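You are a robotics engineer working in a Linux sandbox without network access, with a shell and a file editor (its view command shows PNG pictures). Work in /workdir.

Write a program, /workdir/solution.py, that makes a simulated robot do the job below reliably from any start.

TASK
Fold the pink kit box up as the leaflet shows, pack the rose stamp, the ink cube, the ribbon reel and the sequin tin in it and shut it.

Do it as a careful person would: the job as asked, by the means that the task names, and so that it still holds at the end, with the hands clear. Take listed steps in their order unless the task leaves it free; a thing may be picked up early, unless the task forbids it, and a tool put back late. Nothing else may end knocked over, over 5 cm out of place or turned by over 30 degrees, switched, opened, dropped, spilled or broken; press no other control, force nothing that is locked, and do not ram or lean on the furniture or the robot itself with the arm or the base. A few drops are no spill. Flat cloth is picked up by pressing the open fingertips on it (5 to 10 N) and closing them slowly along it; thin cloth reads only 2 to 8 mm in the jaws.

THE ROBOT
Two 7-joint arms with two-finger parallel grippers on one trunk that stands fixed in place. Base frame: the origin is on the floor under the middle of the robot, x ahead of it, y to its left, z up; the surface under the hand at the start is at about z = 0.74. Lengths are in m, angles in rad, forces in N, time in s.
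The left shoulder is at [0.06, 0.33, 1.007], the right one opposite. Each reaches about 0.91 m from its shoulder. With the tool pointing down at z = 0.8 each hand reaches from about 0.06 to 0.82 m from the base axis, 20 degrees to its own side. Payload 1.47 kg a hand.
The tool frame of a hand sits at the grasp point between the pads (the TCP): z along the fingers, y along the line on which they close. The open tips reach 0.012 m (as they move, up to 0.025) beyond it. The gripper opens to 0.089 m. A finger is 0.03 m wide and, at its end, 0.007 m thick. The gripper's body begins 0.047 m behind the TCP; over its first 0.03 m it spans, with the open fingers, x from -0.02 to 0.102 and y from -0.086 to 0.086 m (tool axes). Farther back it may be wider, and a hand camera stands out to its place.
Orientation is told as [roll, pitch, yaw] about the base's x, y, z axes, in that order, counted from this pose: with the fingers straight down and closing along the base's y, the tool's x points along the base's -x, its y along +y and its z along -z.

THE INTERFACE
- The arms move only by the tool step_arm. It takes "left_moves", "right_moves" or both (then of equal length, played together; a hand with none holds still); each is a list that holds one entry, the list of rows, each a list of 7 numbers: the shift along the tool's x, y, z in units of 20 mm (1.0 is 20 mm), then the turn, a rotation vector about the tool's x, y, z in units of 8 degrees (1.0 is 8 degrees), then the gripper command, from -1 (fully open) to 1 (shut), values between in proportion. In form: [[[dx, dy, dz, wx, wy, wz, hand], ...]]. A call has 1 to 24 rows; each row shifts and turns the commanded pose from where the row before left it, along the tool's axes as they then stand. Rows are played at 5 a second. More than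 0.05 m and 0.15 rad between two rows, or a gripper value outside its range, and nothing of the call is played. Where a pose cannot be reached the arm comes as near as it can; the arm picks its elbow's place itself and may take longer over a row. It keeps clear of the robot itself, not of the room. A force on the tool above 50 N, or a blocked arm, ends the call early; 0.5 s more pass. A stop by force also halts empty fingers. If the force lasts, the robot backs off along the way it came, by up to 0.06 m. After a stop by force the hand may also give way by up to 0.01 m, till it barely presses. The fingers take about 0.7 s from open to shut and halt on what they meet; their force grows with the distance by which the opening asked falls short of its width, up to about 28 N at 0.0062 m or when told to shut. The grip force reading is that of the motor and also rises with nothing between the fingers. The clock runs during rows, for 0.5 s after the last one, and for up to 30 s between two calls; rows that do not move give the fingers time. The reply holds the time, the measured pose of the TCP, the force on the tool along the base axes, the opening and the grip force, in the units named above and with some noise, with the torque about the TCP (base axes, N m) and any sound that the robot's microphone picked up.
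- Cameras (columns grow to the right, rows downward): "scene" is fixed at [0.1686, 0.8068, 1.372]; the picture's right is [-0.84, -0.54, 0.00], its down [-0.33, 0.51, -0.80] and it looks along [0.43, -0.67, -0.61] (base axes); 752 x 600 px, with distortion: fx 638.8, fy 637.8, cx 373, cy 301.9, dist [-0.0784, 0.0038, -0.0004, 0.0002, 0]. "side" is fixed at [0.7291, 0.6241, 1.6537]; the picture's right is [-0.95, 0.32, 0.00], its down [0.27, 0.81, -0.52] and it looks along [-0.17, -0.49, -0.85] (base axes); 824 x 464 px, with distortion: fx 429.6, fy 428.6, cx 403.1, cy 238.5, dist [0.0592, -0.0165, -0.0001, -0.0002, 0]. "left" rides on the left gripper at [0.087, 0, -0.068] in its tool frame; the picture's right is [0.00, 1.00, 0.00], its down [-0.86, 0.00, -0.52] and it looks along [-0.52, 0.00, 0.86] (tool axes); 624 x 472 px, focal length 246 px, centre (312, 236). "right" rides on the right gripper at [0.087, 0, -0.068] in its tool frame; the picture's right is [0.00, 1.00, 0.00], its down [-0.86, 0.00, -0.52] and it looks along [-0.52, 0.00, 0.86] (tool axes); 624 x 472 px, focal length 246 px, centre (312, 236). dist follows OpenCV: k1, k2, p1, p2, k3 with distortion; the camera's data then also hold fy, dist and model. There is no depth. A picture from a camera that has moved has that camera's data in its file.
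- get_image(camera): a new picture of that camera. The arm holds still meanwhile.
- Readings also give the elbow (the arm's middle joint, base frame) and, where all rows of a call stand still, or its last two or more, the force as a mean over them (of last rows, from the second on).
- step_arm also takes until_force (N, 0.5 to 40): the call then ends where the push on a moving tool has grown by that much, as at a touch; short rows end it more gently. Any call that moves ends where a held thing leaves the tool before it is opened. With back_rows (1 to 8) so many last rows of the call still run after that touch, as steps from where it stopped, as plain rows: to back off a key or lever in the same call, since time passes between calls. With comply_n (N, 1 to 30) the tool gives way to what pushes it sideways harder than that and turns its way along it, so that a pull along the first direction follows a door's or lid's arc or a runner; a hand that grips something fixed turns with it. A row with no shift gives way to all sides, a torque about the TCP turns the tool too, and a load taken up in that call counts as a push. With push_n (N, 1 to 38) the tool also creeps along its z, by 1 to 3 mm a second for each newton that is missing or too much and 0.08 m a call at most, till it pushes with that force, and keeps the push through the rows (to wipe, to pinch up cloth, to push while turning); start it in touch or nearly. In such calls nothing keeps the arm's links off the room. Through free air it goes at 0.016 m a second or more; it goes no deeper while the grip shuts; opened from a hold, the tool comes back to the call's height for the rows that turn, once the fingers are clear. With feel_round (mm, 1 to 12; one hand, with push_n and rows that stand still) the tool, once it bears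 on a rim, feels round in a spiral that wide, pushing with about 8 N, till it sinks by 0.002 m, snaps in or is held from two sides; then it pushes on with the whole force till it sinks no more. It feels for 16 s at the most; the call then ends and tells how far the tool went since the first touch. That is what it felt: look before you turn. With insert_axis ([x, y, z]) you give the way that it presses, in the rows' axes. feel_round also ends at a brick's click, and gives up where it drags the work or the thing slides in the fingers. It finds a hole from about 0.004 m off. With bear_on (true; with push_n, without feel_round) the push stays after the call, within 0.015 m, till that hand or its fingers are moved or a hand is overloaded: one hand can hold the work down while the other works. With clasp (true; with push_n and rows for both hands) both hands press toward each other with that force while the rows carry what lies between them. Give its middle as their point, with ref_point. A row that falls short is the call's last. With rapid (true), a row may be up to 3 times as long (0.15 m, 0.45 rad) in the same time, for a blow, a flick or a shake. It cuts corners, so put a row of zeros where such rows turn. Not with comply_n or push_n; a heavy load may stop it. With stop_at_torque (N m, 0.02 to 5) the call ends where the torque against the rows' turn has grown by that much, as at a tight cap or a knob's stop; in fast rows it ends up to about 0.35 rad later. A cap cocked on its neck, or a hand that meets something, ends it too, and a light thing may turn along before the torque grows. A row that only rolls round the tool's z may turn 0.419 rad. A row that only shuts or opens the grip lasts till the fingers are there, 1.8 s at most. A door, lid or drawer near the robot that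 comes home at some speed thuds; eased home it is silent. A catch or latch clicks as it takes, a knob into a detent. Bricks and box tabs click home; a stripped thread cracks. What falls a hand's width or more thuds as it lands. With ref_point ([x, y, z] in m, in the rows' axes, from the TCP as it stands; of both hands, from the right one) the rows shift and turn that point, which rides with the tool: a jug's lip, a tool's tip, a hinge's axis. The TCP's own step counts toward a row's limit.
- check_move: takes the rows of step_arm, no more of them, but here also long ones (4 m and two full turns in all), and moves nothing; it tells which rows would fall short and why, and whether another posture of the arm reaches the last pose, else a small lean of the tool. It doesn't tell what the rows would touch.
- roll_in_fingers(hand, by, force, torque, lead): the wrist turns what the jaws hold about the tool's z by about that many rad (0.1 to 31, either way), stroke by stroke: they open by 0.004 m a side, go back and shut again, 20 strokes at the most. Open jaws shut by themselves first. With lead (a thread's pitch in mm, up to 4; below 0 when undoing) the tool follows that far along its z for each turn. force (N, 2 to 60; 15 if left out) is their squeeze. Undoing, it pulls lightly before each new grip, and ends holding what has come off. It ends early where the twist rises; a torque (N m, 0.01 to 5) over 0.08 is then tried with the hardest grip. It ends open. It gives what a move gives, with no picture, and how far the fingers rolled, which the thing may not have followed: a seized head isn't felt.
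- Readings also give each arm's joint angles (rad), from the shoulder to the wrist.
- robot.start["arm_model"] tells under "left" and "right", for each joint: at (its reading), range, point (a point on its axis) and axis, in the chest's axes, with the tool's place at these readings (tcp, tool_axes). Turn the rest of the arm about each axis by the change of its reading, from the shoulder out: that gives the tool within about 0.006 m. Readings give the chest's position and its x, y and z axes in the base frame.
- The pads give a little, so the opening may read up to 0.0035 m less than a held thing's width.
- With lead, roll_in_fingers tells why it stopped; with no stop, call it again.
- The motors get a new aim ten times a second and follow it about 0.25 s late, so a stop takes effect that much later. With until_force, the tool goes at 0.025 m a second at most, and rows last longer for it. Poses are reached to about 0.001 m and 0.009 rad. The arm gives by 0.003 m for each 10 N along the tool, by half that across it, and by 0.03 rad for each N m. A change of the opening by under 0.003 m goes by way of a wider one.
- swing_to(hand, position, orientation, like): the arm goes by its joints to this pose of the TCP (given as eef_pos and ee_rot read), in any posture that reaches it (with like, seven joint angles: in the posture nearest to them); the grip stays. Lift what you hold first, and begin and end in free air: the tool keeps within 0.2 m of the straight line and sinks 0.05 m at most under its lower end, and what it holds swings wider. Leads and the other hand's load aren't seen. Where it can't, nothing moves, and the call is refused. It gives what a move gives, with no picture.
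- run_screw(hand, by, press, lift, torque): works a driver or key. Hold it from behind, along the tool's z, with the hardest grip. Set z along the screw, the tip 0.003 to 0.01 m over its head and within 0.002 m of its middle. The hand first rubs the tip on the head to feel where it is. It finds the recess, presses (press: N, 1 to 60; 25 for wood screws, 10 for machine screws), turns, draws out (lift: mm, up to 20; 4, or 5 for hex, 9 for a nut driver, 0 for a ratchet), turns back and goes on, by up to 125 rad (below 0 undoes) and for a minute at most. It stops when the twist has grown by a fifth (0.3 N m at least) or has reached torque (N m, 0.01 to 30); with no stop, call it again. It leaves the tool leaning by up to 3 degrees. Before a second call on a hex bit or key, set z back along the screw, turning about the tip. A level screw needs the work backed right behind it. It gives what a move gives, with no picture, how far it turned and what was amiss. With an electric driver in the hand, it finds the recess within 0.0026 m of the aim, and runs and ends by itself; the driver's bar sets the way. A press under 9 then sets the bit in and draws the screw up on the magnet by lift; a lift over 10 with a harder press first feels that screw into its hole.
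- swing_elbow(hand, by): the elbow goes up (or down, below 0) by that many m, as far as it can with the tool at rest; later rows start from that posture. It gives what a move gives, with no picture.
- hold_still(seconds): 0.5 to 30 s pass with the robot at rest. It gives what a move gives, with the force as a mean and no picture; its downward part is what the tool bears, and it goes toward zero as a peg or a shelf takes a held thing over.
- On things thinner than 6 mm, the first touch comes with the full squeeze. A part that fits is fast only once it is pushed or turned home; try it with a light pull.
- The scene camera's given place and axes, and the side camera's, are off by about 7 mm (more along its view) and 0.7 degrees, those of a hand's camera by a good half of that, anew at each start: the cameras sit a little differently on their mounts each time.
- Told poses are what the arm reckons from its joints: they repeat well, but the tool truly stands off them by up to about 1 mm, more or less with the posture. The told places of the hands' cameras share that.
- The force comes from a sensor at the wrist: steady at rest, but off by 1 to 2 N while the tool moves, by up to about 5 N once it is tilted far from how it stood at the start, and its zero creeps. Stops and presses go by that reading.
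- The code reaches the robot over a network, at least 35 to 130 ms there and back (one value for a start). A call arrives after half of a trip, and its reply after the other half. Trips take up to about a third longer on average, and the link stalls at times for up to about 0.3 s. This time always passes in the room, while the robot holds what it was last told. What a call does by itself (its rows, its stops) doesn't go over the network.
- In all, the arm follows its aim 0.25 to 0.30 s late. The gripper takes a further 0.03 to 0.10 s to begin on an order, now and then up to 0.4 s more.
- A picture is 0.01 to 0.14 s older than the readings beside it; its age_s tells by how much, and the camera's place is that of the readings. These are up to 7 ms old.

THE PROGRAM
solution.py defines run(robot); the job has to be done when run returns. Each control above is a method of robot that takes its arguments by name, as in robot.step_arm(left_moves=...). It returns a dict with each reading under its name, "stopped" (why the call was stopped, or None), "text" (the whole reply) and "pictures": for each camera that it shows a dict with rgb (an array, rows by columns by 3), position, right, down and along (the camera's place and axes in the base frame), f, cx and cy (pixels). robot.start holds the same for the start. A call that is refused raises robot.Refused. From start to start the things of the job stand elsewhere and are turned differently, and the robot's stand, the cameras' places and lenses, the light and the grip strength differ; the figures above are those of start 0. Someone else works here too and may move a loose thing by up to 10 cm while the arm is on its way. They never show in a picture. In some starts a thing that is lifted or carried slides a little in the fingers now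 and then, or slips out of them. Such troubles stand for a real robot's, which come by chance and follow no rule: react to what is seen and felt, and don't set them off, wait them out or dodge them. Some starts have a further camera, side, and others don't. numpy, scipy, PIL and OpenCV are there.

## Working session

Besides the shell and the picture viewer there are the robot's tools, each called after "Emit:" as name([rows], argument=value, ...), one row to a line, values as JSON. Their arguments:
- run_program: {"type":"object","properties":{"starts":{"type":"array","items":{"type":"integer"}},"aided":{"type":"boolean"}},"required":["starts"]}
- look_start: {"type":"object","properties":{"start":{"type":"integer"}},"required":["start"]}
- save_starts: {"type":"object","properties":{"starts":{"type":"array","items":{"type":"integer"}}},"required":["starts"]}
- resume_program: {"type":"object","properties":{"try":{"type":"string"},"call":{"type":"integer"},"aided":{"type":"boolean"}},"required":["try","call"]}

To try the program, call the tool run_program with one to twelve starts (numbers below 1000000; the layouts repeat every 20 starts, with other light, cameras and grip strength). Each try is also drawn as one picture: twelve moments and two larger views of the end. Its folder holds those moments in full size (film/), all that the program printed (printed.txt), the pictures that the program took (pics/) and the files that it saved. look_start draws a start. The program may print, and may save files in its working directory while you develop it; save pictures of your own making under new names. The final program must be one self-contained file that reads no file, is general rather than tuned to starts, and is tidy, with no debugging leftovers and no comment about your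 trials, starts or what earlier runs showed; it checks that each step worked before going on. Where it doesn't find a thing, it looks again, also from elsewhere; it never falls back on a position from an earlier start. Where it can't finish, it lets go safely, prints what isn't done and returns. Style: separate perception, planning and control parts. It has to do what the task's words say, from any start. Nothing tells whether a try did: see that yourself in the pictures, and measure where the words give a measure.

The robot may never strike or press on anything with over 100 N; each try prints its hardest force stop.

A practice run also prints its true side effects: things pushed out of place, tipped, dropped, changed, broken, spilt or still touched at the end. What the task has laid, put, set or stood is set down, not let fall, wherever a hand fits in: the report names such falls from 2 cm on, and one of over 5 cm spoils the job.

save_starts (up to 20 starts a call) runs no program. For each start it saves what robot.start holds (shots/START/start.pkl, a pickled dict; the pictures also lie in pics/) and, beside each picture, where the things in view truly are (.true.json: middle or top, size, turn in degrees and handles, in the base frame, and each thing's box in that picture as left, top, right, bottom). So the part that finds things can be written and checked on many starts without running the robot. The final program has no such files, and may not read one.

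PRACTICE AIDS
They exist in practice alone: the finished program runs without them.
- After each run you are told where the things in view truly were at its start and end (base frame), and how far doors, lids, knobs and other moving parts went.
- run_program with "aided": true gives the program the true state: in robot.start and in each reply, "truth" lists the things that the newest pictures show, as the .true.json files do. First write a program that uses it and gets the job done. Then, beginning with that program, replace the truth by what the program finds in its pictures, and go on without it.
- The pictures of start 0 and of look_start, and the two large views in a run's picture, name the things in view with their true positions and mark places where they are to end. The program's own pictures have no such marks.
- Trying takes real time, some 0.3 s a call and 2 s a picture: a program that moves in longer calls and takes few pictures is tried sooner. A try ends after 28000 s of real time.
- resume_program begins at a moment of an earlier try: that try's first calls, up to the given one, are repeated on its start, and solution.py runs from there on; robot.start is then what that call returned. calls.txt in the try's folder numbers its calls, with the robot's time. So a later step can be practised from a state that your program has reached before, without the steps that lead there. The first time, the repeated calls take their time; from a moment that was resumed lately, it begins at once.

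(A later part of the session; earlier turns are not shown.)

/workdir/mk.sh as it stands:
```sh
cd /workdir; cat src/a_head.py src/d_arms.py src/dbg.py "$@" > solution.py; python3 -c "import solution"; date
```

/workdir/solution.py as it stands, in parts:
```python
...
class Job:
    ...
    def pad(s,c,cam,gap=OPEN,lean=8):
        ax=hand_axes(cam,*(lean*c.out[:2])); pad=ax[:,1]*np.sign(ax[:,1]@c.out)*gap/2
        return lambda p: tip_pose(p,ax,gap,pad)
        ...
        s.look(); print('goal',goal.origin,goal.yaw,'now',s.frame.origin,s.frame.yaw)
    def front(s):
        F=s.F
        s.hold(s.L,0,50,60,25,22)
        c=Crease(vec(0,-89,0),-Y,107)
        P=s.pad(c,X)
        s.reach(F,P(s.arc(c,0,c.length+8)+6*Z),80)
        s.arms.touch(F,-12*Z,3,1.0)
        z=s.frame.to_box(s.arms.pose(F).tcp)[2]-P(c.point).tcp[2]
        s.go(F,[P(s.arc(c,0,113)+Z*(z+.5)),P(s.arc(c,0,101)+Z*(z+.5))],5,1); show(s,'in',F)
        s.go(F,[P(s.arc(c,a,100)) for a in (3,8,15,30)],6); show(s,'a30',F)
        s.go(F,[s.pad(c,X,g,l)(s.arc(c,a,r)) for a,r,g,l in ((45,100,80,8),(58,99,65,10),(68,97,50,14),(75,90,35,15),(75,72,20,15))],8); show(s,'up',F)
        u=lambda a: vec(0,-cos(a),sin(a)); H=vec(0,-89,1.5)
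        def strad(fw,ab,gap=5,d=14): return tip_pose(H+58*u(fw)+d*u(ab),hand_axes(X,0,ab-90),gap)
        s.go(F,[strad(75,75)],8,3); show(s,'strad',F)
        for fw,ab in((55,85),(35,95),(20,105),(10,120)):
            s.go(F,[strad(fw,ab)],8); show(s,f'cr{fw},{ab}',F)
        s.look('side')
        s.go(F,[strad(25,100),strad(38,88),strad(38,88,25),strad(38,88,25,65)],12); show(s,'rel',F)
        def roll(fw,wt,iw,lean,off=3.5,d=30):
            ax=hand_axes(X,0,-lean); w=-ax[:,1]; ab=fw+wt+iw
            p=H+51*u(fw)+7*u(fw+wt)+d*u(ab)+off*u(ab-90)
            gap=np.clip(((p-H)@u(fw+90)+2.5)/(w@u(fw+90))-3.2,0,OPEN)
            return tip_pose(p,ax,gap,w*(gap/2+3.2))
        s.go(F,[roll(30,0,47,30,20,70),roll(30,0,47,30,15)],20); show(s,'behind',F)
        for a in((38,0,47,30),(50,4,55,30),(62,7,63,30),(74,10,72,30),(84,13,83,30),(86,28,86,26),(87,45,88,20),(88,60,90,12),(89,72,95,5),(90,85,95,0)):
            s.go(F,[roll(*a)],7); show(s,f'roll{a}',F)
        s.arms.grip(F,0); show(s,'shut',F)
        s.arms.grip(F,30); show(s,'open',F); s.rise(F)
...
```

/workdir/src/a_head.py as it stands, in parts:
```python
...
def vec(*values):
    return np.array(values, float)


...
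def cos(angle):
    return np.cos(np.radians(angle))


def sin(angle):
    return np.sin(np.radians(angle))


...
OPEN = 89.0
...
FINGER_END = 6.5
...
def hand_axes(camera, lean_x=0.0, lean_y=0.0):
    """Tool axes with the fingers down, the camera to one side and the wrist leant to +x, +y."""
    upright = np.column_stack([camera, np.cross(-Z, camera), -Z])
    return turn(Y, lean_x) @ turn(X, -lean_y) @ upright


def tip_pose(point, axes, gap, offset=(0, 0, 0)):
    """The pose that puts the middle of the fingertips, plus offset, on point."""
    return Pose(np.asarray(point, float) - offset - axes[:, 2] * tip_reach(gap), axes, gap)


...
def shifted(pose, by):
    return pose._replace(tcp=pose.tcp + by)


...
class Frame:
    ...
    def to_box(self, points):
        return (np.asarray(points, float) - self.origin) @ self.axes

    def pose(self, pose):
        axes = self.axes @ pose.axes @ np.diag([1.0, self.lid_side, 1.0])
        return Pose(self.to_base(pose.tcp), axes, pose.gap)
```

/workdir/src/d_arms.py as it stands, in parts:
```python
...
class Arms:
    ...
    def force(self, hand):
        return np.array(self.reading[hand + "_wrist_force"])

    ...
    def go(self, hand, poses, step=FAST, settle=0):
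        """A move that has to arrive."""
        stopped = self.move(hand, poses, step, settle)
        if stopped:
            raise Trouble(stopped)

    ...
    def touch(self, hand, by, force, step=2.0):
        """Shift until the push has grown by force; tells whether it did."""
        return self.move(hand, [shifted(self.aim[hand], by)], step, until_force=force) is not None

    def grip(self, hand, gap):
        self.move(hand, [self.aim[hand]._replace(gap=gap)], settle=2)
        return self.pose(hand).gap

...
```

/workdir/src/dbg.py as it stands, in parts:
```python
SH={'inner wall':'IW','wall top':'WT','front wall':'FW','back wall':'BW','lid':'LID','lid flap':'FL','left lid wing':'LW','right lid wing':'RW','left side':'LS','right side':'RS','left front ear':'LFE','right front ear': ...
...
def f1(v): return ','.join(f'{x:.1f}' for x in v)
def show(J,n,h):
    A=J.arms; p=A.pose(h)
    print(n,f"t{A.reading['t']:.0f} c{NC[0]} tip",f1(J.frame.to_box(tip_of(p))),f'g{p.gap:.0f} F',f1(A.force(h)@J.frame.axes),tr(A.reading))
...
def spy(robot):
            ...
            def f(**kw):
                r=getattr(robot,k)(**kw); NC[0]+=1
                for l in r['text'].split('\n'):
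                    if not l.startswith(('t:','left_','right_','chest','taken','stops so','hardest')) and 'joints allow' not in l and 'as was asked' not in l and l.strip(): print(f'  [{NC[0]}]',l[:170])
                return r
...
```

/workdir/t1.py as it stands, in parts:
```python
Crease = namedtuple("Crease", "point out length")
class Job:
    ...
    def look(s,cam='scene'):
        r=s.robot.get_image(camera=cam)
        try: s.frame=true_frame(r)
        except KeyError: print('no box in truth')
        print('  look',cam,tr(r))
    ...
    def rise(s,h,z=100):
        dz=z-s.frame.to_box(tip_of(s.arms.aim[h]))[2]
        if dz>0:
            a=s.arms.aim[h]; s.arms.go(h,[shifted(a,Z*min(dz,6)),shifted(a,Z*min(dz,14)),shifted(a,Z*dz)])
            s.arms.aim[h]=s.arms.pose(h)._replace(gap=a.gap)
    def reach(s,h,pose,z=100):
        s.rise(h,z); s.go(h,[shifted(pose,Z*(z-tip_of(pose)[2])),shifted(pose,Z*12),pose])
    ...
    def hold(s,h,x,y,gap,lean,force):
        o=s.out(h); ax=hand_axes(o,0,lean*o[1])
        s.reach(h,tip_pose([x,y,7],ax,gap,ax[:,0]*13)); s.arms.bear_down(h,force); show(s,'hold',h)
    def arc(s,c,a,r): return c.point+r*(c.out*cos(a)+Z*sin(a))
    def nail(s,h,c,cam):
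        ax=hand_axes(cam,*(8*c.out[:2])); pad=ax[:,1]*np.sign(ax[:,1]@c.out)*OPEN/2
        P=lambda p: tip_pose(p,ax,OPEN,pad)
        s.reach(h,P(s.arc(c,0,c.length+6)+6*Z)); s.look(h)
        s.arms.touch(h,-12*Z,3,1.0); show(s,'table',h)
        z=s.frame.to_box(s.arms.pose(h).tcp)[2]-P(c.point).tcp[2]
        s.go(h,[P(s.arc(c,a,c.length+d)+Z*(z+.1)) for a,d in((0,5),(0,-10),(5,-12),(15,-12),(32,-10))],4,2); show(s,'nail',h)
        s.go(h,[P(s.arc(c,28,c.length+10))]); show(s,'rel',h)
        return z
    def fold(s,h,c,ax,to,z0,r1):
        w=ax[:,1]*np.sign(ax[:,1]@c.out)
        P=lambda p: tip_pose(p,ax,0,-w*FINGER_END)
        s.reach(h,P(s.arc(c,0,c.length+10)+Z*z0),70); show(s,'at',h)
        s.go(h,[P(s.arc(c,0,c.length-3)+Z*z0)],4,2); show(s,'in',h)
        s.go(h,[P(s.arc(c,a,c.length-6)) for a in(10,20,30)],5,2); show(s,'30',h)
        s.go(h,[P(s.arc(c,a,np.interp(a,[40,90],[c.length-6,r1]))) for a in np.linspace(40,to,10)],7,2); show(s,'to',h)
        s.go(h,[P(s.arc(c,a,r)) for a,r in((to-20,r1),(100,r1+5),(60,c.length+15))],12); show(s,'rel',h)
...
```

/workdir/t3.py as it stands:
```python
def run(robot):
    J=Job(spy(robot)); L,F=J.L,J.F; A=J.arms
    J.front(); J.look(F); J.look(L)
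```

Emit:
resume_program(try="012_start7", call=62, aided=true)

```text
start 7: the program ran to its end; ended at 175 s after 34 calls; force stops 0; side effects: kit box is still touched; picture: runs/014_start7/film.png
truly, at the start (base frame, m): pink kit box middle [0.613, -0.076, 0.741], turned -2.0 degrees; rose stamp middle [0.725, -0.317, 0.751], turned -8.0 degrees; pink kit box inside top [0.613, -0.074, 0.743], turned -2.0 degrees; ink cube middle [0.508, 0.27, 0.75], turned -64.0 degrees; ribbon reel middle [0.803, -0.329, 0.75], turned -83.0 degrees; sequin tin middle [0.756, 0.303, 0.751], turned 128.0 degrees; pink kit box left front ear middle [0.499, -0.186, 0.741], turned to -0.0 degrees (shut 90.0, open 0.0); pink kit box left side middle [0.503, -0.071, 0.741], turned to 0.0 degrees (shut 90.0, open 0.0); pink kit box left lid wing middle [0.523, 0.156, 0.741], turned to 0.0 degrees (shut 90.0, open 0.0); pink kit box left back ear middle [0.508, 0.043, 0.741], turned to 0.0 degrees (shut 90.0, open 0.0); pink kit box front wall middle [0.608, -0.191, 0.741], turned to -0.0 degrees (shut 90.0, open 0.0); pink kit box wall top middle [0.607, -0.22, 0.741], turned to -0.0 degrees (shut 90.0, open 0.0); pink kit box inner wall middle [0.606, -0.248, 0.741], turned to -0.0 degrees (shut 90.0, open 0.0); pink kit box lid middle [0.622, 0.148, 0.741], turned to 0.0 degrees (shut 90.0, open 0.0); pink kit box back wall middle [0.618, 0.039, 0.741], turned to -0.0 degrees (shut 90.0, open 0.0); pink kit box lid flap middle [0.627, 0.253, 0.741], turned to 0.0 degrees (shut 90.0, open 0.0)
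truly, at the end (base frame, m): pink kit box middle [0.542, -0.082, 0.741], turned -1.0 degrees; rose stamp middle [0.725, -0.317, 0.751], turned -8.0 degrees; pink kit box inside top [0.542, -0.081, 0.743], turned -1.0 degrees; ink cube middle [0.463, 0.282, 0.75], turned -105.0 degrees; ribbon reel middle [0.803, -0.329, 0.75], turned -83.0 degrees; sequin tin middle [0.756, 0.303, 0.751], turned 128.0 degrees; pink kit box back wall middle [0.543, 0.032, 0.741], turned to 0.2 degrees (shut 90.0, open 0.0); pink kit box left back ear middle [0.472, 0.006, 0.777], turned to 85.2 degrees (shut 90.0, open 0.0); pink kit box right back ear middle [0.614, 0.004, 0.777], turned to 86.7 degrees (shut 90.0, open 0.0); pink kit box left side middle [0.446, -0.082, 0.764], turned to 61.6 degrees (shut 90.0, open 0.0); pink kit box right side middle [0.638, -0.083, 0.764], turned to 62.6 degrees (shut 90.0, open 0.0); pink kit box right front ear middle [0.611, -0.172, 0.778], turned to 84.6 degrees (shut 90.0, open 0.0); pink kit box left front ear middle [0.471, -0.171, 0.778], turned to 84.0 degrees (shut 90.0, open 0.0); pink kit box front wall middle [0.541, -0.197, 0.742], turned to 1.2 degrees (shut 90.0, open 0.0); pink kit box wall top middle [0.541, -0.226, 0.743], turned to -1.0 degrees (shut 90.0, open 0.0); pink kit box inner wall middle [0.541, -0.255, 0.742], turned to -1.0 degrees (shut 90.0, open 0.0)
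truly, parts that move: pink kit box left front ear turns from 90 (shut) to 0 (open) degrees: -0 at the start, -0 to 84.1 on the way, 84 at the end; pink kit box left side turns from 90 (shut) to 0 (open) degrees: 0 at the start, 0 to 61.6 on the way, 61.6 at the end; pink kit box left lid wing turns from 90 (shut) to 0 (open) degrees: 0 at the start, 0 to 0 on the way, 0 at the end; pink kit box left back ear turns from 90 (shut) to 0 (open) degrees: 0 at the start, 0 to 85.2 on the way, 85.2 at the end; pink kit box front wall turns from 90 (shut) to 0 (open) degrees: -0 at the start, -0 to 15.5 on the way, 1.2 at the end; pink kit box wall top turns from 90 (shut) to 0 (open) degrees: -0 at the start, -1.1 to 13.6 on the way, -1 at the end; pink kit box inner wall turns from 90 (shut) to 0 (open) degrees: -0 at the start, -1 to 12.5 on the way, -1 at the end; pink kit box lid turns from 90 (shut) to 0 (open) degrees: 0 at the start, 0 to 0 on the way, 0 at the end
hold t133 c6 tip -1.5,38.2,8.4 g62 F -0.5,-1.6,20.2 box 542,-83,0 LS=62 RS=63 LFE=84 RFE=85 LBE=85 RBE=87
in t140 c9 tip 0.8,-150.6,6.8 g89 F -0.4,-6.4,-0.3 box 542,-83,0 
a30 t143 c10 tip 0.7,-134.8,55.7 g89 F -0.1,-4.7,0.6 box 542,-82,0 IW=12 WT=14 FW=16
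up t146 c11 tip 1.0,-97.9,71.7 g20 F 0.0,0.3,-0.2 box 542,-82,0 IW=-1 WT=-1 FW=1
strad t148 c12 tip 0.7,-107.2,70.1 g6 F -0.1,0.3,-0.1 box 542,-82,0 
cr55,85 t149 c13 tip 1.4,-123.7,61.6 g6 F -0.1,0.3,0.2 box 542,-82,0 
cr35,95 t150 c14 tip 0.5,-134.3,47.8 g6 F -0.1,0.7,-0.1 box 542,-82,0 
cr20,105 t151 c15 tip 1.6,-140.1,34.3 g6 F -0.2,0.1,0.0 box 542,-82,0 
cr10,120 t152 c16 tip 1.0,-139.9,22.7 g6 F -0.2,-0.2,-0.3 box 542,-82,0 
rel t155 c18 tip 1.0,-136.5,101.4 g25 F 0.0,-0.1,-0.3 box 542,-82,0 
behind t157 c19 tip 0.6,-169.2,50.5 g14 F -0.1,0.0,0.0 box 542,-82,0 
roll(38, 0, 47, 30) t159 c20 tip 0.8,-151.6,59.2 g20 F 0.0,0.3,-0.1 box 542,-82,0 
roll(50, 4, 55, 30) t161 c21 tip 0.5,-132.4,67.3 g24 F 0.1,0.0,-0.1 box 542,-82,0 
roll(62, 7, 63, 30) t162 c22 tip 0.5,-112.1,68.3 g28 F -0.1,0.2,0.0 box 542,-82,0 
roll(74, 10, 72, 30) t164 c23 tip 0.4,-93.2,62.6 g30 F 0.0,0.0,-0.1 box 542,-82,0 
roll(84, 13, 83, 30) t165 c24 tip 0.1,-80.7,51.6 g34 F -0.1,0.3,-0.1 box 542,-82,0 
roll(86, 28, 86, 26) t166 c25 tip 0.8,-79.3,42.0 g34 F -0.1,0.3,-0.1 box 542,-82,0 
roll(87, 45, 88, 20) t167 c26 tip 0.7,-79.2,33.2 g30 F -0.2,-0.1,0.2 box 542,-82,-1 
roll(88, 60, 90, 12) t168 c27 tip 0.6,-81.1,28.4 g23 F 0.0,-0.3,-0.3 box 542,-82,-1 
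roll(89, 72, 95, 5) t169 c28 tip 0.7,-83.5,24.6 g16 F -0.1,0.2,-0.1 box 542,-82,-1 
roll(90, 85, 95, 0) t170 c29 tip 1.2,-86.7,22.5 g9 F 0.0,0.0,-0.3 box 542,-82,-1 
shut t172 c30 tip 0.9,-86.7,23.3 g0 F -0.1,0.1,0.1 box 542,-82,-1 
open t173 c31 tip 0.8,-86.7,22.1 g30 F 0.0,0.0,0.0 box 542,-82,-1
```

```bash
cd /workdir && cat > t4.py <<'E'
def ang(r): return {SH[t['name'][13:]]:t['now'] for t in r['truth'] if 'now' in t and t['name'][13:] in SH}
def run(robot):
    s=J=Job(spy(robot)); L,F=J.L,J.F; A=J.arms
    s.hold(s.L,0,50,60,25,24)
    c=Crease(vec(0,-140,0),-Y,56); P=s.pad(c,X)
    u=lambda a: vec(0,-cos(a),sin(a)); H=vec(0,-89,1.5)
    def rep(n,r):
        A.reading=r; a=ang(r); ab=a['FW']+a['WT']+a['IW']; e=H+51*u(a['FW'])+7*u(a['FW']+a['WT'])+49*u(ab)
        t=s.frame.to_box(A.pose(F).tcp)-P(vec(0,0,0)).tcp-z*Z; f=A.force(F)-f0
        print(n,f"t{r['t']:.1f}",a['FW'],a['WT'],a['IW'],'tip rel edge along %.2f across %.2f'%((t-e)@u(ab),(t-e)@u(ab+90)),'N %.1f Ft %.1f'%(f@u(ab),-f@u(ab+90)))
    s.reach(F,P(s.arc(c,0,c.length+8)+6*Z),80); f0=A.force(F)
    s.arms.touch(F,-12*Z,3,1.0)
    z=s.frame.to_box(s.arms.pose(F).tcp)[2]-P(c.point).tcp[2]; print('z',z,A.force(F))
    s.go(F,[P(s.arc(c,0,c.length+d)+Z*(z+.1)) for d in (5,-9)],5); rep('in',A.reading)
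    s.go(F,[P(s.arc(c,a,c.length+d)+Z*(z+.1)) for a,d in ((12,-11),(24,-12),(36,-13))],12); rep('up',A.reading)
    for i in range(8): rep('hold',s.robot.hold_still(seconds=.5 if i<4 else 2))
    s.go(F,[P(s.arc(c,a,c.length+d)+Z*(z+.1)) for a,d in ((30,10),(10,10))],12); rep('rel',A.reading)
    rep('hold',s.robot.hold_still(seconds=10))
E
sh mk.sh tj.py t4.py
```

```text
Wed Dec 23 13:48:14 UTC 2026
```

Emit:
resume_program(try="012_start7", call=62, aided=true)

```text
start 7: the program ran to its end; ended at 168 s after 20 calls; force stops 0; side effects: kit box is still touched; picture: runs/015_start7/film.png
truly, at the start (base frame, m): pink kit box middle [0.613, -0.076, 0.741], turned -2.0 degrees; rose stamp middle [0.725, -0.317, 0.751], turned -8.0 degrees; pink kit box inside top [0.613, -0.074, 0.743], turned -2.0 degrees; ink cube middle [0.508, 0.27, 0.75], turned -64.0 degrees; ribbon reel middle [0.803, -0.329, 0.75], turned -83.0 degrees; sequin tin middle [0.756, 0.303, 0.751], turned 128.0 degrees; pink kit box left front ear middle [0.499, -0.186, 0.741], turned to -0.0 degrees (shut 90.0, open 0.0); pink kit box left side middle [0.503, -0.071, 0.741], turned to 0.0 degrees (shut 90.0, open 0.0); pink kit box left lid wing middle [0.523, 0.156, 0.741], turned to 0.0 degrees (shut 90.0, open 0.0); pink kit box left back ear middle [0.508, 0.043, 0.741], turned to 0.0 degrees (shut 90.0, open 0.0); pink kit box front wall middle [0.608, -0.191, 0.741], turned to -0.0 degrees (shut 90.0, open 0.0); pink kit box wall top middle [0.607, -0.22, 0.741], turned to -0.0 degrees (shut 90.0, open 0.0); pink kit box inner wall middle [0.606, -0.248, 0.741], turned to -0.0 degrees (shut 90.0, open 0.0); pink kit box lid middle [0.622, 0.148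, 0.741], turned to 0.0 degrees (shut 90.0, open 0.0); pink kit box back wall middle [0.618, 0.039, 0.741], turned to -0.0 degrees (shut 90.0, open 0.0); pink kit box lid flap middle [0.627, 0.253, 0.741], turned to 0.0 degrees (shut 90.0, open 0.0)
truly, at the end (base frame, m): pink kit box middle [0.543, -0.079, 0.741], turned 0.0 degrees; rose stamp middle [0.725, -0.317, 0.751], turned -8.0 degrees; pink kit box inside top [0.543, -0.078, 0.743], turned 0.0 degrees; ink cube middle [0.463, 0.282, 0.75], turned -105.0 degrees; ribbon reel middle [0.803, -0.329, 0.75], turned -83.0 degrees; sequin tin middle [0.756, 0.303, 0.751], turned 128.0 degrees; pink kit box inner wall middle [0.542, -0.251, 0.746], turned to 4.8 degrees (shut 90.0, open 0.0); pink kit box wall top middle [0.542, -0.223, 0.742], turned to 3.6 degrees (shut 90.0, open 0.0); pink kit box front wall middle [0.542, -0.194, 0.741], turned to -0.0 degrees (shut 90.0, open 0.0); pink kit box back wall middle [0.544, 0.035, 0.741], turned to 0.2 degrees (shut 90.0, open 0.0); pink kit box left back ear middle [0.473, 0.009, 0.777], turned to 85.2 degrees (shut 90.0, open 0.0); pink kit box right back ear middle [0.614, 0.008, 0.777], turned to 86.7 degrees (shut 90.0, open 0.0); pink kit box left side middle [0.447, -0.079, 0.764], turned to 61.6 degrees (shut 90.0, open 0.0); pink kit box right front ear middle [0.612, -0.168, 0.778], turned to 84.5 degrees (shut 90.0, open 0.0); pink kit box left front ear middle [0.472, -0.168, 0.778], turned to 84.0 degrees (shut 90.0, open 0.0); pink kit box right side middle [0.639, -0.08, 0.764], turned to 62.6 degrees (shut 90.0, open 0.0)
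truly, parts that move: pink kit box left front ear turns from 90 (shut) to 0 (open) degrees: -0 at the start, -0 to 84.1 on the way, 84 at the end; pink kit box left side turns from 90 (shut) to 0 (open) degrees: 0 at the start, 0 to 61.6 on the way, 61.6 at the end; pink kit box left lid wing turns from 90 (shut) to 0 (open) degrees: 0 at the start, 0 to 0 on the way, 0 at the end; pink kit box left back ear turns from 90 (shut) to 0 (open) degrees: 0 at the start, 0 to 85.2 on the way, 85.2 at the end; pink kit box front wall turns from 90 (shut) to 0 (open) degrees: -0 at the start, -0 to 0.1 on the way, -0 at the end; pink kit box wall top turns from 90 (shut) to 0 (open) degrees: -0 at the start, -0.7 to 15.4 on the way, 3.6 at the end; pink kit box inner wall turns from 90 (shut) to 0 (open) degrees: -0 at the start, -0 to 16.5 on the way, 4.8 at the end; pink kit box lid turns from 90 (shut) to 0 (open) degrees: 0 at the start, 0 to 0 on the way, 0 at the end
hold t133 c6 tip -0.9,38.0,8.2 g63 F -1.5,-0.6,23.6 box 542,-83,0 LS=62 RS=63 LFE=84 RFE=85 LBE=85 RBE=87
z 0.7157126359234702 [0.1 0.2 0. ]
in t140.3 0.0 -0.5 0.6 tip rel edge along -1.72 across -1.42 N 9.8 Ft 0.0
up t141.5 -0.0 15.4 16.2 tip rel edge along -4.61 across 0.33 N 13.1 Ft 3.4
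hold t142.5 -0.0 15.4 16.4 tip rel edge along -4.90 across 0.47 N 12.9 Ft 3.2
hold t143.6 -0.0 15.4 16.4 tip rel edge along -5.19 across 0.77 N 12.4 Ft 3.2
hold t144.6 -0.0 15.4 16.5 tip rel edge along -5.35 across 0.80 N 12.1 Ft 3.1
hold t145.7 -0.0 15.4 16.5 tip rel edge along -5.44 across 0.85 N 12.1 Ft 3.1
hold t148.2 -0.0 15.4 16.5 tip rel edge along -5.90 across 1.25 N 11.7 Ft 2.8
hold t150.8 -0.0 15.4 16.5 tip rel edge along -6.07 across 1.36 N 11.5 Ft 2.8
hold t153.3 -0.0 15.4 16.5 tip rel edge along -6.15 across 1.41 N 11.5 Ft 2.7
hold t155.8 -0.0 15.4 16.5 tip rel edge along -6.23 across 1.46 N 11.5 Ft 2.6
rel t157.2 -0.0 3.6 4.8 tip rel edge along 9.23 across 0.76 N -0.1 Ft 0.3
hold t167.8 -0.0 3.6 4.8 tip rel edge along 9.67 across 1.00 N 0.3 Ft 0.2
```

```bash
cd /workdir
python3 - <<'E'
s=open('tj.py').read()
a=s.index('    def nail(s'); b=s.index('    def fold(s')
s=s[:a]+'''    def nail(s,h,c,P,press=9):
        s.reach(h,P(s.arc(c,0,c.length+8)+6*Z),80)
        s.arms.touch(h,-12*Z,3,1.0)
        z=s.frame.to_box(s.arms.pose(h).tcp)[2]-P(c.point).tcp[2]
        s.go(h,[P(s.arc(c,0,c.length+d)+Z*(z+.1)) for d in (5,-5)],5)
        e=(s.frame.to_box(s.arms.pose(h).tcp)-P(c.point).tcp)@c.out; show(s,f'z {z:.1f} edge {e-c.length:.1f}',h)
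        s.go(h,[P(s.arc(c,a,e)+Z*(z+.1)-k*press*(c.out*cos(a-15)+.45*Z*max(0,sin(a-15)))) for a,k in ((0,.9),(0,1),(10,1),(20,1),(32,1))],10); show(s,'nail',h)
        s.go(h,[P(s.arc(c,a,c.length+10)) for a in (27,15,4)],15); show(s,'rel',h)
        return z
'''+s[b:]
a=s.index('        s.hold(s.L,0,50,60,25,22)'); b=s.index("        u=lambda a")
s=s[:a]+'''        s.hold(s.L,0,55,60,22,32)
        c=Crease(vec(0,-140,0),-Y,56)
        P=s.pad(c,X)
        z=s.nail(F,c,P)
        c=Crease(vec(0,-89,0),-Y,107)
        s.go(F,[P(s.arc(c,0,113)+Z*(z+.5)),P(s.arc(c,0,103)+Z*(z+.5))],5,1); show(s,'in',F)
        s.go(F,[P(s.arc(c,a,101)) for a in (3,8,15,30)],6); show(s,'a30',F)
        s.go(F,[s.pad(c,X,g,l)(s.arc(c,a,r)) for a,r,g,l in ((45,99,80,8),(58,98,65,10),(68,96,50,14),(75,90,35,15),(75,72,20,15))],8); show(s,'up',F)
'''+s[b:]
open('tj.py','w').write(s)
E
sh mk.sh tj.py t3.py
```

```text
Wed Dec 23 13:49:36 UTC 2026
```

Emit:
resume_program(try="012_start7", call=62, aided=true)

```text
start 7: the program ran to its end; ended at 181 s after 37 calls; force stops 0; side effects: kit box is still touched; picture: runs/016_start7/film.png
truly, at the start (base frame, m): pink kit box middle [0.613, -0.076, 0.741], turned -2.0 degrees; rose stamp middle [0.725, -0.317, 0.751], turned -8.0 degrees; pink kit box inside top [0.613, -0.074, 0.743], turned -2.0 degrees; ink cube middle [0.508, 0.27, 0.75], turned -64.0 degrees; ribbon reel middle [0.803, -0.329, 0.75], turned -83.0 degrees; sequin tin middle [0.756, 0.303, 0.751], turned 128.0 degrees; pink kit box left front ear middle [0.499, -0.186, 0.741], turned to -0.0 degrees (shut 90.0, open 0.0); pink kit box left side middle [0.503, -0.071, 0.741], turned to 0.0 degrees (shut 90.0, open 0.0); pink kit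 box left lid wing middle [0.523, 0.156, 0.741], turned to 0.0 degrees (shut 90.0, open 0.0); pink kit box left back ear middle [0.508, 0.043, 0.741], turned to 0.0 degrees (shut 90.0, open 0.0); pink kit box front wall middle [0.608, -0.191, 0.741], turned to -0.0 degrees (shut 90.0, open 0.0); pink kit box wall top middle [0.607, -0.22, 0.741], turned to -0.0 degrees (shut 90.0, open 0.0); pink kit box inner wall middle [0.606, -0.248, 0.741], turned to -0.0 degrees (shut 90.0, open 0.0); pink kit box lid middle [0.622, 0.148, 0.741], turned to 0.0 degrees (shut 90.0, open 0.0); pink kit box back wall middle [0.618, 0.039, 0.741], turned to -0.0 degrees (shut 90.0, open 0.0); pink kit box lid flap middle [0.627, 0.253, 0.741], turned to 0.0 degrees (shut 90.0, open 0.0)
truly, at the end (base frame, m): pink kit box middle [0.542, -0.082, 0.741], turned -1.0 degrees; rose stamp middle [0.725, -0.317, 0.751], turned -8.0 degrees; pink kit box inside top [0.542, -0.08, 0.743], turned -1.0 degrees; ink cube middle [0.463, 0.282, 0.75], turned -105.0 degrees; ribbon reel middle [0.803, -0.329, 0.75], turned -83.0 degrees; sequin tin middle [0.756, 0.303, 0.751], turned 128.0 degrees; pink kit box back wall middle [0.543, 0.033, 0.742], turned to 0.3 degrees (shut 90.0, open 0.0); pink kit box left back ear middle [0.472, 0.007, 0.777], turned to 85.2 degrees (shut 90.0, open 0.0); pink kit box right back ear middle [0.613, 0.005, 0.777], turned to 86.7 degrees (shut 90.0, open 0.0); pink kit box inner wall middle [0.54, -0.218, 0.783], turned to 52.4 degrees (shut 90.0, open 0.0); pink kit box left side middle [0.446, -0.081, 0.764], turned to 61.6 degrees (shut 90.0, open 0.0); pink kit box left front ear middle [0.47, -0.17, 0.778], turned to 84.1 degrees (shut 90.0, open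 0.0); pink kit box right side middle [0.638, -0.083, 0.764], turned to 62.6 degrees (shut 90.0, open 0.0); pink kit box right front ear middle [0.611, -0.171, 0.778], turned to 84.7 degrees (shut 90.0, open 0.0); pink kit box front wall middle [0.54, -0.196, 0.747], turned to 13.5 degrees (shut 90.0, open 0.0); pink kit box wall top middle [0.54, -0.223, 0.756], turned to 39.4 degrees (shut 90.0, open 0.0)
truly, parts that move: pink kit box left front ear turns from 90 (shut) to 0 (open) degrees: -0 at the start, -0 to 88.6 on the way, 84.1 at the end; pink kit box left side turns from 90 (shut) to 0 (open) degrees: 0 at the start, 0 to 61.6 on the way, 61.6 at the end; pink kit box left lid wing turns from 90 (shut) to 0 (open) degrees: 0 at the start, 0 to 0 on the way, 0 at the end; pink kit box left back ear turns from 90 (shut) to 0 (open) degrees: 0 at the start, 0 to 85.2 on the way, 85.2 at the end; pink kit box front wall turns from 90 (shut) to 0 (open) degrees: -0 at the start, -0.3 to 28.5 on the way, 13.5 at the end; pink kit box wall top turns from 90 (shut) to 0 (open) degrees: -0 at the start, -0.7 to 86.1 on the way, 39.4 at the end; pink kit box inner wall turns from 90 (shut) to 0 (open) degrees: -0 at the start, -0 to 93.2 on the way, 52.4 at the end; pink kit box lid turns from 90 (shut) to 0 (open) degrees: 0 at the start, 0 to 0 on the way, 0 at the end
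hold t134 c6 tip -3.1,42.7,7.3 g64 F -2.0,-0.6,31.2 box 542,-83,0 LS=62 RS=63 LFE=84 RFE=85 LBE=85 RBE=87
z 0.7 edge -1.2 t141 c9 tip 1.1,-150.7,6.8 g89 F -0.5,-6.1,1.4 box 542,-83,0 
nail t143 c10 tip 1.4,-141.6,35.8 g89 F -0.4,-10.9,3.0 box 542,-82,-1 IW=15 WT=16
rel t144 c11 tip 0.8,-161.2,10.6 g89 F 0.1,0.2,0.1 box 542,-82,-1 IW=1 WT=2
in t146 c12 tip 0.3,-150.1,7.2 g89 F -0.1,-4.5,-0.1 box 542,-82,-1 
a30 t149 c13 tip 0.6,-134.2,56.4 g89 F -0.2,-4.4,0.5 box 542,-82,-1 IW=12 WT=15 FW=16
up t152 c14 tip 1.3,-97.5,73.4 g20 F 1.0,-0.9,2.2 box 542,-82,-1 IW=14 WT=79 FW=28
strad t153 c15 tip 0.2,-106.9,71.4 g6 F -0.3,-1.3,1.5 box 542,-82,-1 IW=12
cr55,85 t155 c16 tip 0.3,-125.4,63.6 g5 F -1.3,-3.4,2.4 box 542,-82,-1 IW=8 WT=75 FW=19
cr35,95 t156 c17 tip 0.4,-135.0,50.0 g3 F 0.3,-1.7,3.5 box 542,-82,-1 IW=10 WT=83 FW=2
cr20,105 t157 c18 tip 0.6,-131.8,47.1 g4 F -10.0,4.1,23.3 box 542,-82,-1 IW=15 WT=86 FW=-0
cr10,120 t158 c19 tip 1.0,-124.6,39.2 g3 F -9.2,9.7,26.6 box 542,-82,-1 IW=78 WT=42
rel t161 c21 tip 0.3,-136.5,102.2 g25 F 0.1,0.2,-0.1 box 542,-82,-1 IW=52 WT=39 FW=8
behind t163 c22 tip 0.0,-168.3,50.9 g13 F -0.2,0.3,0.1 box 542,-82,-1 
roll(38, 0, 47, 30) t165 c23 tip 0.3,-151.7,59.7 g20 F -0.2,0.1,-0.1 box 542,-82,-1 
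roll(50, 4, 55, 30) t166 c24 tip 0.2,-131.3,67.1 g24 F -0.2,0.3,-0.2 box 542,-82,-1 
roll(62, 7, 63, 30) t168 c25 tip 0.6,-111.3,69.0 g28 F -0.4,-0.1,0.1 box 542,-82,-1 IW=57 WT=44 FW=13
roll(74, 10, 72, 30) t170 c26 tip 0.3,-92.9,63.6 g30 F -0.2,-0.7,0.4 box 542,-82,-1 IW=67 WT=52 FW=17
roll(84, 13, 83, 30) t171 c27 tip 0.3,-80.6,52.3 g34 F -0.7,-0.5,0.8 box 542,-82,-1 IW=78 WT=62 FW=16 LFE=86
roll(86, 28, 86, 26) t172 c28 tip 0.3,-78.0,43.5 g34 F 0.8,-0.8,1.7 box 542,-82,-1 IW=85 WT=65 FW=13 LFE=87 RFE=87
roll(87, 45, 88, 20) t174 c29 tip 0.0,-78.5,35.0 g30 F -0.0,0.3,1.7 box 542,-82,-1 IW=89 WT=68 FW=11
roll(88, 60, 90, 12) t175 c30 tip 0.2,-80.2,29.9 g24 F 0.4,-0.1,1.3 box 542,-82,-1 IW=90 FW=8
roll(89, 72, 95, 5) t176 c31 tip -0.4,-83.5,25.4 g16 F 0.5,0.1,1.4 box 542,-82,-1 IW=93 WT=70
roll(90, 85, 95, 0) t176 c32 tip 0.6,-86.0,23.9 g10 F -0.1,-0.5,1.2 box 542,-82,-1 
shut t178 c33 tip 0.2,-86.0,24.2 g0 F -0.1,-0.9,1.5 box 542,-82,-1 FW=12 RFE=89
open t180 c34 tip 0.6,-86.2,23.8 g30 F 1.0,-0.1,1.7 box 542,-82,-1 WT=68 FW=3 LFE=84 RFE=85
```

```bash
cd /workdir && python3 - <<'E'
s=open('tj.py').read()
a=s.index('    def nail(s'); b=s.index('    def fold(s')
s=s[:a]+'''    def nail(s,h,c,cam,to=32,press=9):
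        P=s.pad(c,cam)
        s.reach(h,P(s.arc(c,0,c.length+8)+6*Z),80)
        s.arms.touch(h,-12*Z,3,1.0)
        z=s.frame.to_box(s.arms.pose(h).tcp)[2]-P(c.point).tcp[2]
        s.go(h,[P(s.arc(c,0,c.length+d)+Z*(z+.1)) for d in (5,-5)],5)
        e=(s.frame.to_box(s.arms.pose(h).tcp)-P(c.point).tcp)@c.out; show(s,f'z {z:.1f} edge {e-c.length:.1f}',h)
        c=c._replace(point=c.point+(e-c.length)*c.out)
        def at(a): return s.pad(c,cam,OPEN,np.interp(a,[45,95],[8,-8]))(s.arc(c,a,c.length)+Z*(z+.1)-press*(c.out*cos(a-15)+.4*Z*max(0,sin(a-15))))
        s.go(h,[at(a) for a in (0,0,10,20,32)],10); show(s,'nail',h)
        for a in range(50,to+1,15): s.go(h,[at(a-8),at(a)],10); show(s,f'nail{a}',h)
        s.go(h,[P(s.arc(c,a,c.length+12)) for a in np.linspace(to-8,to*.15,4)],15); show(s,'rel',h)
        return z
'''+s[b:]
s=s[:s.index('    def front(s):')]+'''    def front(s):
        F=s.F
        s.hold(s.L,0,55,60,22,32)
        s.nail(F,Crease(vec(0,-147,0),-Y,49),X,95)
        u=lambda a: vec(0,-cos(a),sin(a)); H=vec(0,-89,1.5)
        def roll(fw,wt,iw,lean,off=3.5,d=30):
            ax=hand_axes(X,0,-lean); w=-ax[:,1]; ab=fw+wt+iw
            p=H+51*u(fw)+7*u(fw+wt)+d*u(ab)+off*u(ab-90)
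            gap=np.clip(((p-H)@u(fw+90)+2.5)/(w@u(fw+90))-3.2,0,OPEN)*np.clip((fw-25)/40,0,1)
            return tip_pose(p,ax,gap,w*(gap/2+3.2))
        s.rise(F,70); s.go(F,[shifted(roll(0,0,45,30),vec(0,-35,45))],20,3); s.look(F)
        s.go(F,[shifted(roll(0,0,45,30),-30*Y)],20); show(s,'behind',F)
        for a in((0,0,47,30),(8,5,60,30),(20,7,63,30),(35,7,63,30),(50,7,63,30),(62,7,65,30),(74,10,72,30),(84,13,83,30),(86,28,86,26),(87,45,88,20),(88,60,90,12),(89,72,95,5),(90,85,95,0)):
            s.go(F,[roll(*a)],7); show(s,f'roll{a}',F)
        s.arms.grip(F,0); show(s,'shut',F)
        s.arms.grip(F,30); show(s,'open',F); s.rise(F)
'''
open('tj.py','w').write(s)
E
sh mk.sh tj.py t3.py
```

```text
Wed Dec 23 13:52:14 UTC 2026
```

Emit:
resume_program(try="012_start7", call=62, aided=true)

```text
start 7: the program ran to its end; ended at 175 s after 37 calls; force stops 0; side effects: kit box is still touched; picture: runs/017_start7/film.png
truly, at the start (base frame, m): pink kit box middle [0.613, -0.076, 0.741], turned -2.0 degrees; rose stamp middle [0.725, -0.317, 0.751], turned -8.0 degrees; pink kit box inside top [0.613, -0.074, 0.743], turned -2.0 degrees; ink cube middle [0.508, 0.27, 0.75], turned -64.0 degrees; ribbon reel middle [0.803, -0.329, 0.75], turned -83.0 degrees; sequin tin middle [0.756, 0.303, 0.751], turned 128.0 degrees; pink kit box left front ear middle [0.499, -0.186, 0.741], turned to -0.0 degrees (shut 90.0, open 0.0); pink kit box left side middle [0.503, -0.071, 0.741], turned to 0.0 degrees (shut 90.0, open 0.0); pink kit box left lid wing middle [0.523, 0.156, 0.741], turned to 0.0 degrees (shut 90.0, open 0.0); pink kit box left back ear middle [0.508, 0.043, 0.741], turned to 0.0 degrees (shut 90.0, open 0.0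); pink kit box front wall middle [0.608, -0.191, 0.741], turned to -0.0 degrees (shut 90.0, open 0.0); pink kit box wall top middle [0.607, -0.22, 0.741], turned to -0.0 degrees (shut 90.0, open 0.0); pink kit box inner wall middle [0.606, -0.248, 0.741], turned to -0.0 degrees (shut 90.0, open 0.0); pink kit box lid middle [0.622, 0.148, 0.741], turned to 0.0 degrees (shut 90.0, open 0.0); pink kit box back wall middle [0.618, 0.039, 0.741], turned to -0.0 degrees (shut 90.0, open 0.0); pink kit box lid flap middle [0.627, 0.253, 0.741], turned to 0.0 degrees (shut 90.0, open 0.0)
truly, at the end (base frame, m): pink kit box middle [0.542, -0.083, 0.741], turned -1.0 degrees; rose stamp middle [0.725, -0.317, 0.751], turned -8.0 degrees; pink kit box inside top [0.542, -0.081, 0.743], turned -1.0 degrees; ink cube middle [0.463, 0.282, 0.75], turned -105.0 degrees; ribbon reel middle [0.803, -0.329, 0.75], turned -83.0 degrees; sequin tin middle [0.756, 0.303, 0.751], turned 128.0 degrees; pink kit box back wall middle [0.543, 0.032, 0.741], turned to 0.3 degrees (shut 90.0, open 0.0); pink kit box left back ear middle [0.472, 0.006, 0.777], turned to 85.2 degrees (shut 90.0, open 0.0); pink kit box right back ear middle [0.613, 0.004, 0.777], turned to 86.7 degrees (shut 90.0, open 0.0); pink kit box left side middle [0.446, -0.082, 0.764], turned to 61.6 degrees (shut 90.0, open 0.0); pink kit box left front ear middle [0.471, -0.171, 0.778], turned to 84.0 degrees (shut 90.0, open 0.0); pink kit box right side middle [0.638, -0.084, 0.764], turned to 62.6 degrees (shut 90.0, open 0.0); pink kit box right front ear middle [0.611, -0.172, 0.778], turned to 84.6 degrees (shut 90.0, open 0.0); pink kit box front wall middle [0.541, -0.197, 0.742], turned to 0.0 degrees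 (shut 90.0, open 0.0); pink kit box wall top middle [0.541, -0.226, 0.742], turned to -0.7 degrees (shut 90.0, open 0.0); pink kit box inner wall middle [0.54, -0.255, 0.741], turned to 0.6 degrees (shut 90.0, open 0.0)
truly, parts that move: pink kit box left front ear turns from 90 (shut) to 0 (open) degrees: -0 at the start, -0 to 84.1 on the way, 84 at the end; pink kit box left side turns from 90 (shut) to 0 (open) degrees: 0 at the start, 0 to 61.6 on the way, 61.6 at the end; pink kit box left lid wing turns from 90 (shut) to 0 (open) degrees: 0 at the start, 0 to 0 on the way, 0 at the end; pink kit box left back ear turns from 90 (shut) to 0 (open) degrees: 0 at the start, 0 to 85.2 on the way, 85.2 at the end; pink kit box front wall turns from 90 (shut) to 0 (open) degrees: -0 at the start, -0 to 0.1 on the way, 0 at the end; pink kit box wall top turns from 90 (shut) to 0 (open) degrees: -0 at the start, -0.7 to -0 on the way, -0.7 at the end; pink kit box inner wall turns from 90 (shut) to 0 (open) degrees: -0 at the start, -0 to 0.7 on the way, 0.6 at the end; pink kit box lid turns from 90 (shut) to 0 (open) degrees: 0 at the start, 0 to 0 on the way, 0 at the end
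hold t134 c6 tip -3.1,42.7,7.4 g64 F -1.9,-0.7,30.2 box 542,-83,0 LS=62 RS=63 LFE=84 RFE=85 LBE=85 RBE=87
z 0.9 edge -3.4 t141 c9 tip 1.1,-148.6,8.7 g89 F -1.1,-2.7,4.3 box 542,-83,0 
nail t143 c10 tip -0.0,-132.0,32.0 g89 F -0.1,-0.1,-0.1 box 542,-83,0 
nail50 t144 c11 tip 0.6,-123.3,41.9 g89 F 0.1,0.3,-0.4 box 542,-83,0 
nail65 t145 c12 tip 0.6,-114.6,43.4 g89 F 0.1,-0.2,-0.2 box 542,-83,0 
nail80 t146 c13 tip 0.4,-104.6,43.3 g89 F 0.0,0.1,-0.1 box 542,-83,0 
nail95 t147 c14 tip 0.6,-94.1,40.7 g89 F 0.0,0.1,0.0 box 542,-83,0 
rel t150 c15 tip 0.6,-158.6,20.9 g89 F -0.1,0.1,0.0 box 542,-83,0 
behind t154 c19 tip -0.4,-203.3,18.6 g0 F -0.2,0.4,-0.2 box 542,-83,-1 
roll(0, 0, 47, 30) t155 c20 tip 0.0,-172.7,19.1 g0 F -0.2,-0.0,0.2 box 542,-83,-1 
roll(8, 5, 60, 30) t157 c21 tip -0.3,-161.7,36.2 g0 F -0.3,0.1,0.0 box 542,-83,-1 
roll(20, 7, 63, 30) t158 c22 tip 0.2,-149.7,50.6 g0 F 0.2,0.1,0.0 box 542,-83,-1 
roll(35, 7, 63, 30) t159 c23 tip 0.5,-137.9,62.3 g8 F -0.1,0.3,-0.1 box 542,-83,-1 
roll(50, 7, 63, 30) t160 c24 tip -0.3,-124.3,68.2 g17 F -0.2,0.2,-0.1 box 542,-83,-1 
roll(62, 7, 65, 30) t161 c25 tip 0.4,-111.2,69.1 g25 F 0.1,0.3,0.0 box 542,-83,-1 
roll(74, 10, 72, 30) t163 c26 tip 0.1,-94.6,63.3 g33 F -0.0,0.3,-0.1 box 542,-83,-1 
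roll(84, 13, 83, 30) t165 c27 tip -0.2,-81.6,52.2 g34 F 0.0,0.0,0.1 box 542,-83,-1 
roll(86, 28, 86, 26) t166 c28 tip 0.7,-79.4,43.0 g34 F 0.0,0.0,0.1 box 542,-83,-1 
roll(87, 45, 88, 20) t168 c29 tip -0.1,-79.5,34.2 g30 F -0.3,0.1,0.0 box 542,-83,-1 
roll(88, 60, 90, 12) t169 c30 tip 0.4,-81.7,29.2 g23 F -0.4,0.1,0.1 box 542,-83,-1 
roll(89, 72, 95, 5) t170 c31 tip -0.7,-84.6,25.2 g16 F 0.0,-0.1,-0.1 box 542,-83,-1 
roll(90, 85, 95, 0) t171 c32 tip -0.2,-87.6,22.5 g10 F -0.1,0.1,-0.3 box 542,-83,-1 
shut t172 c33 tip 0.1,-87.2,22.8 g0 F 0.3,0.1,-0.2 box 542,-83,-1 
open t174 c34 tip -0.2,-87.2,22.8 g30 F 0.0,0.0,-0.1 box 542,-83,-1
```

```bash
cd /workdir && cat > t4.py <<'E'
def run(robot):
    s=J=Job(spy(robot)); L,F=J.L,J.F; A=J.arms
    s.hold(s.L,0,55,60,22,32)
    c=Crease(vec(0,-147,0),-Y,49)
    for lean in (8,2,-2,-8,'o3'):
        if lean=='o3':
            ax=hand_axes(X,0,-1); P=lambda p: tip_pose(p,ax,0,-ax[:,1]*FINGER_END); s.rise(F,20); A.grip(F,0)
        else: P=s.pad(c,X,OPEN,lean)
        s.reach(F,P(s.arc(c,0,c.length+8)+4*Z),25 if lean!=8 else 80); f0=A.force(F)
        s.arms.touch(F,-12*Z,3,1.0)
        T=lambda: s.frame.to_box(A.pose(F).tcp)-P(s.arc(c,0,49)).tcp
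        z=T()[2]; print('lean',lean,'z %.2f'%z,f1(A.force(F)-f0))
        for dz in (-1.5,-.7,0,.7,1.4,2.1):
            s.go(F,[P(s.arc(c,0,c.length+7)+Z*(z+dz))],6); a=f1(T()[1:]); fa=f1((A.force(F)-f0)[1:])
            s.go(F,[P(s.arc(c,0,c.length-7)+Z*(z+dz))],5); f=A.force(F)-f0
            print('  dz',dz,'before',a,'F',fa,'| in',f1(T()[1:]),'F',f1(f[1:]))
            if T()[1]>4.5: break
    show(s,'end',F)
E
sh mk.sh tj.py t4.py
```

```text
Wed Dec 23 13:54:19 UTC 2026
```

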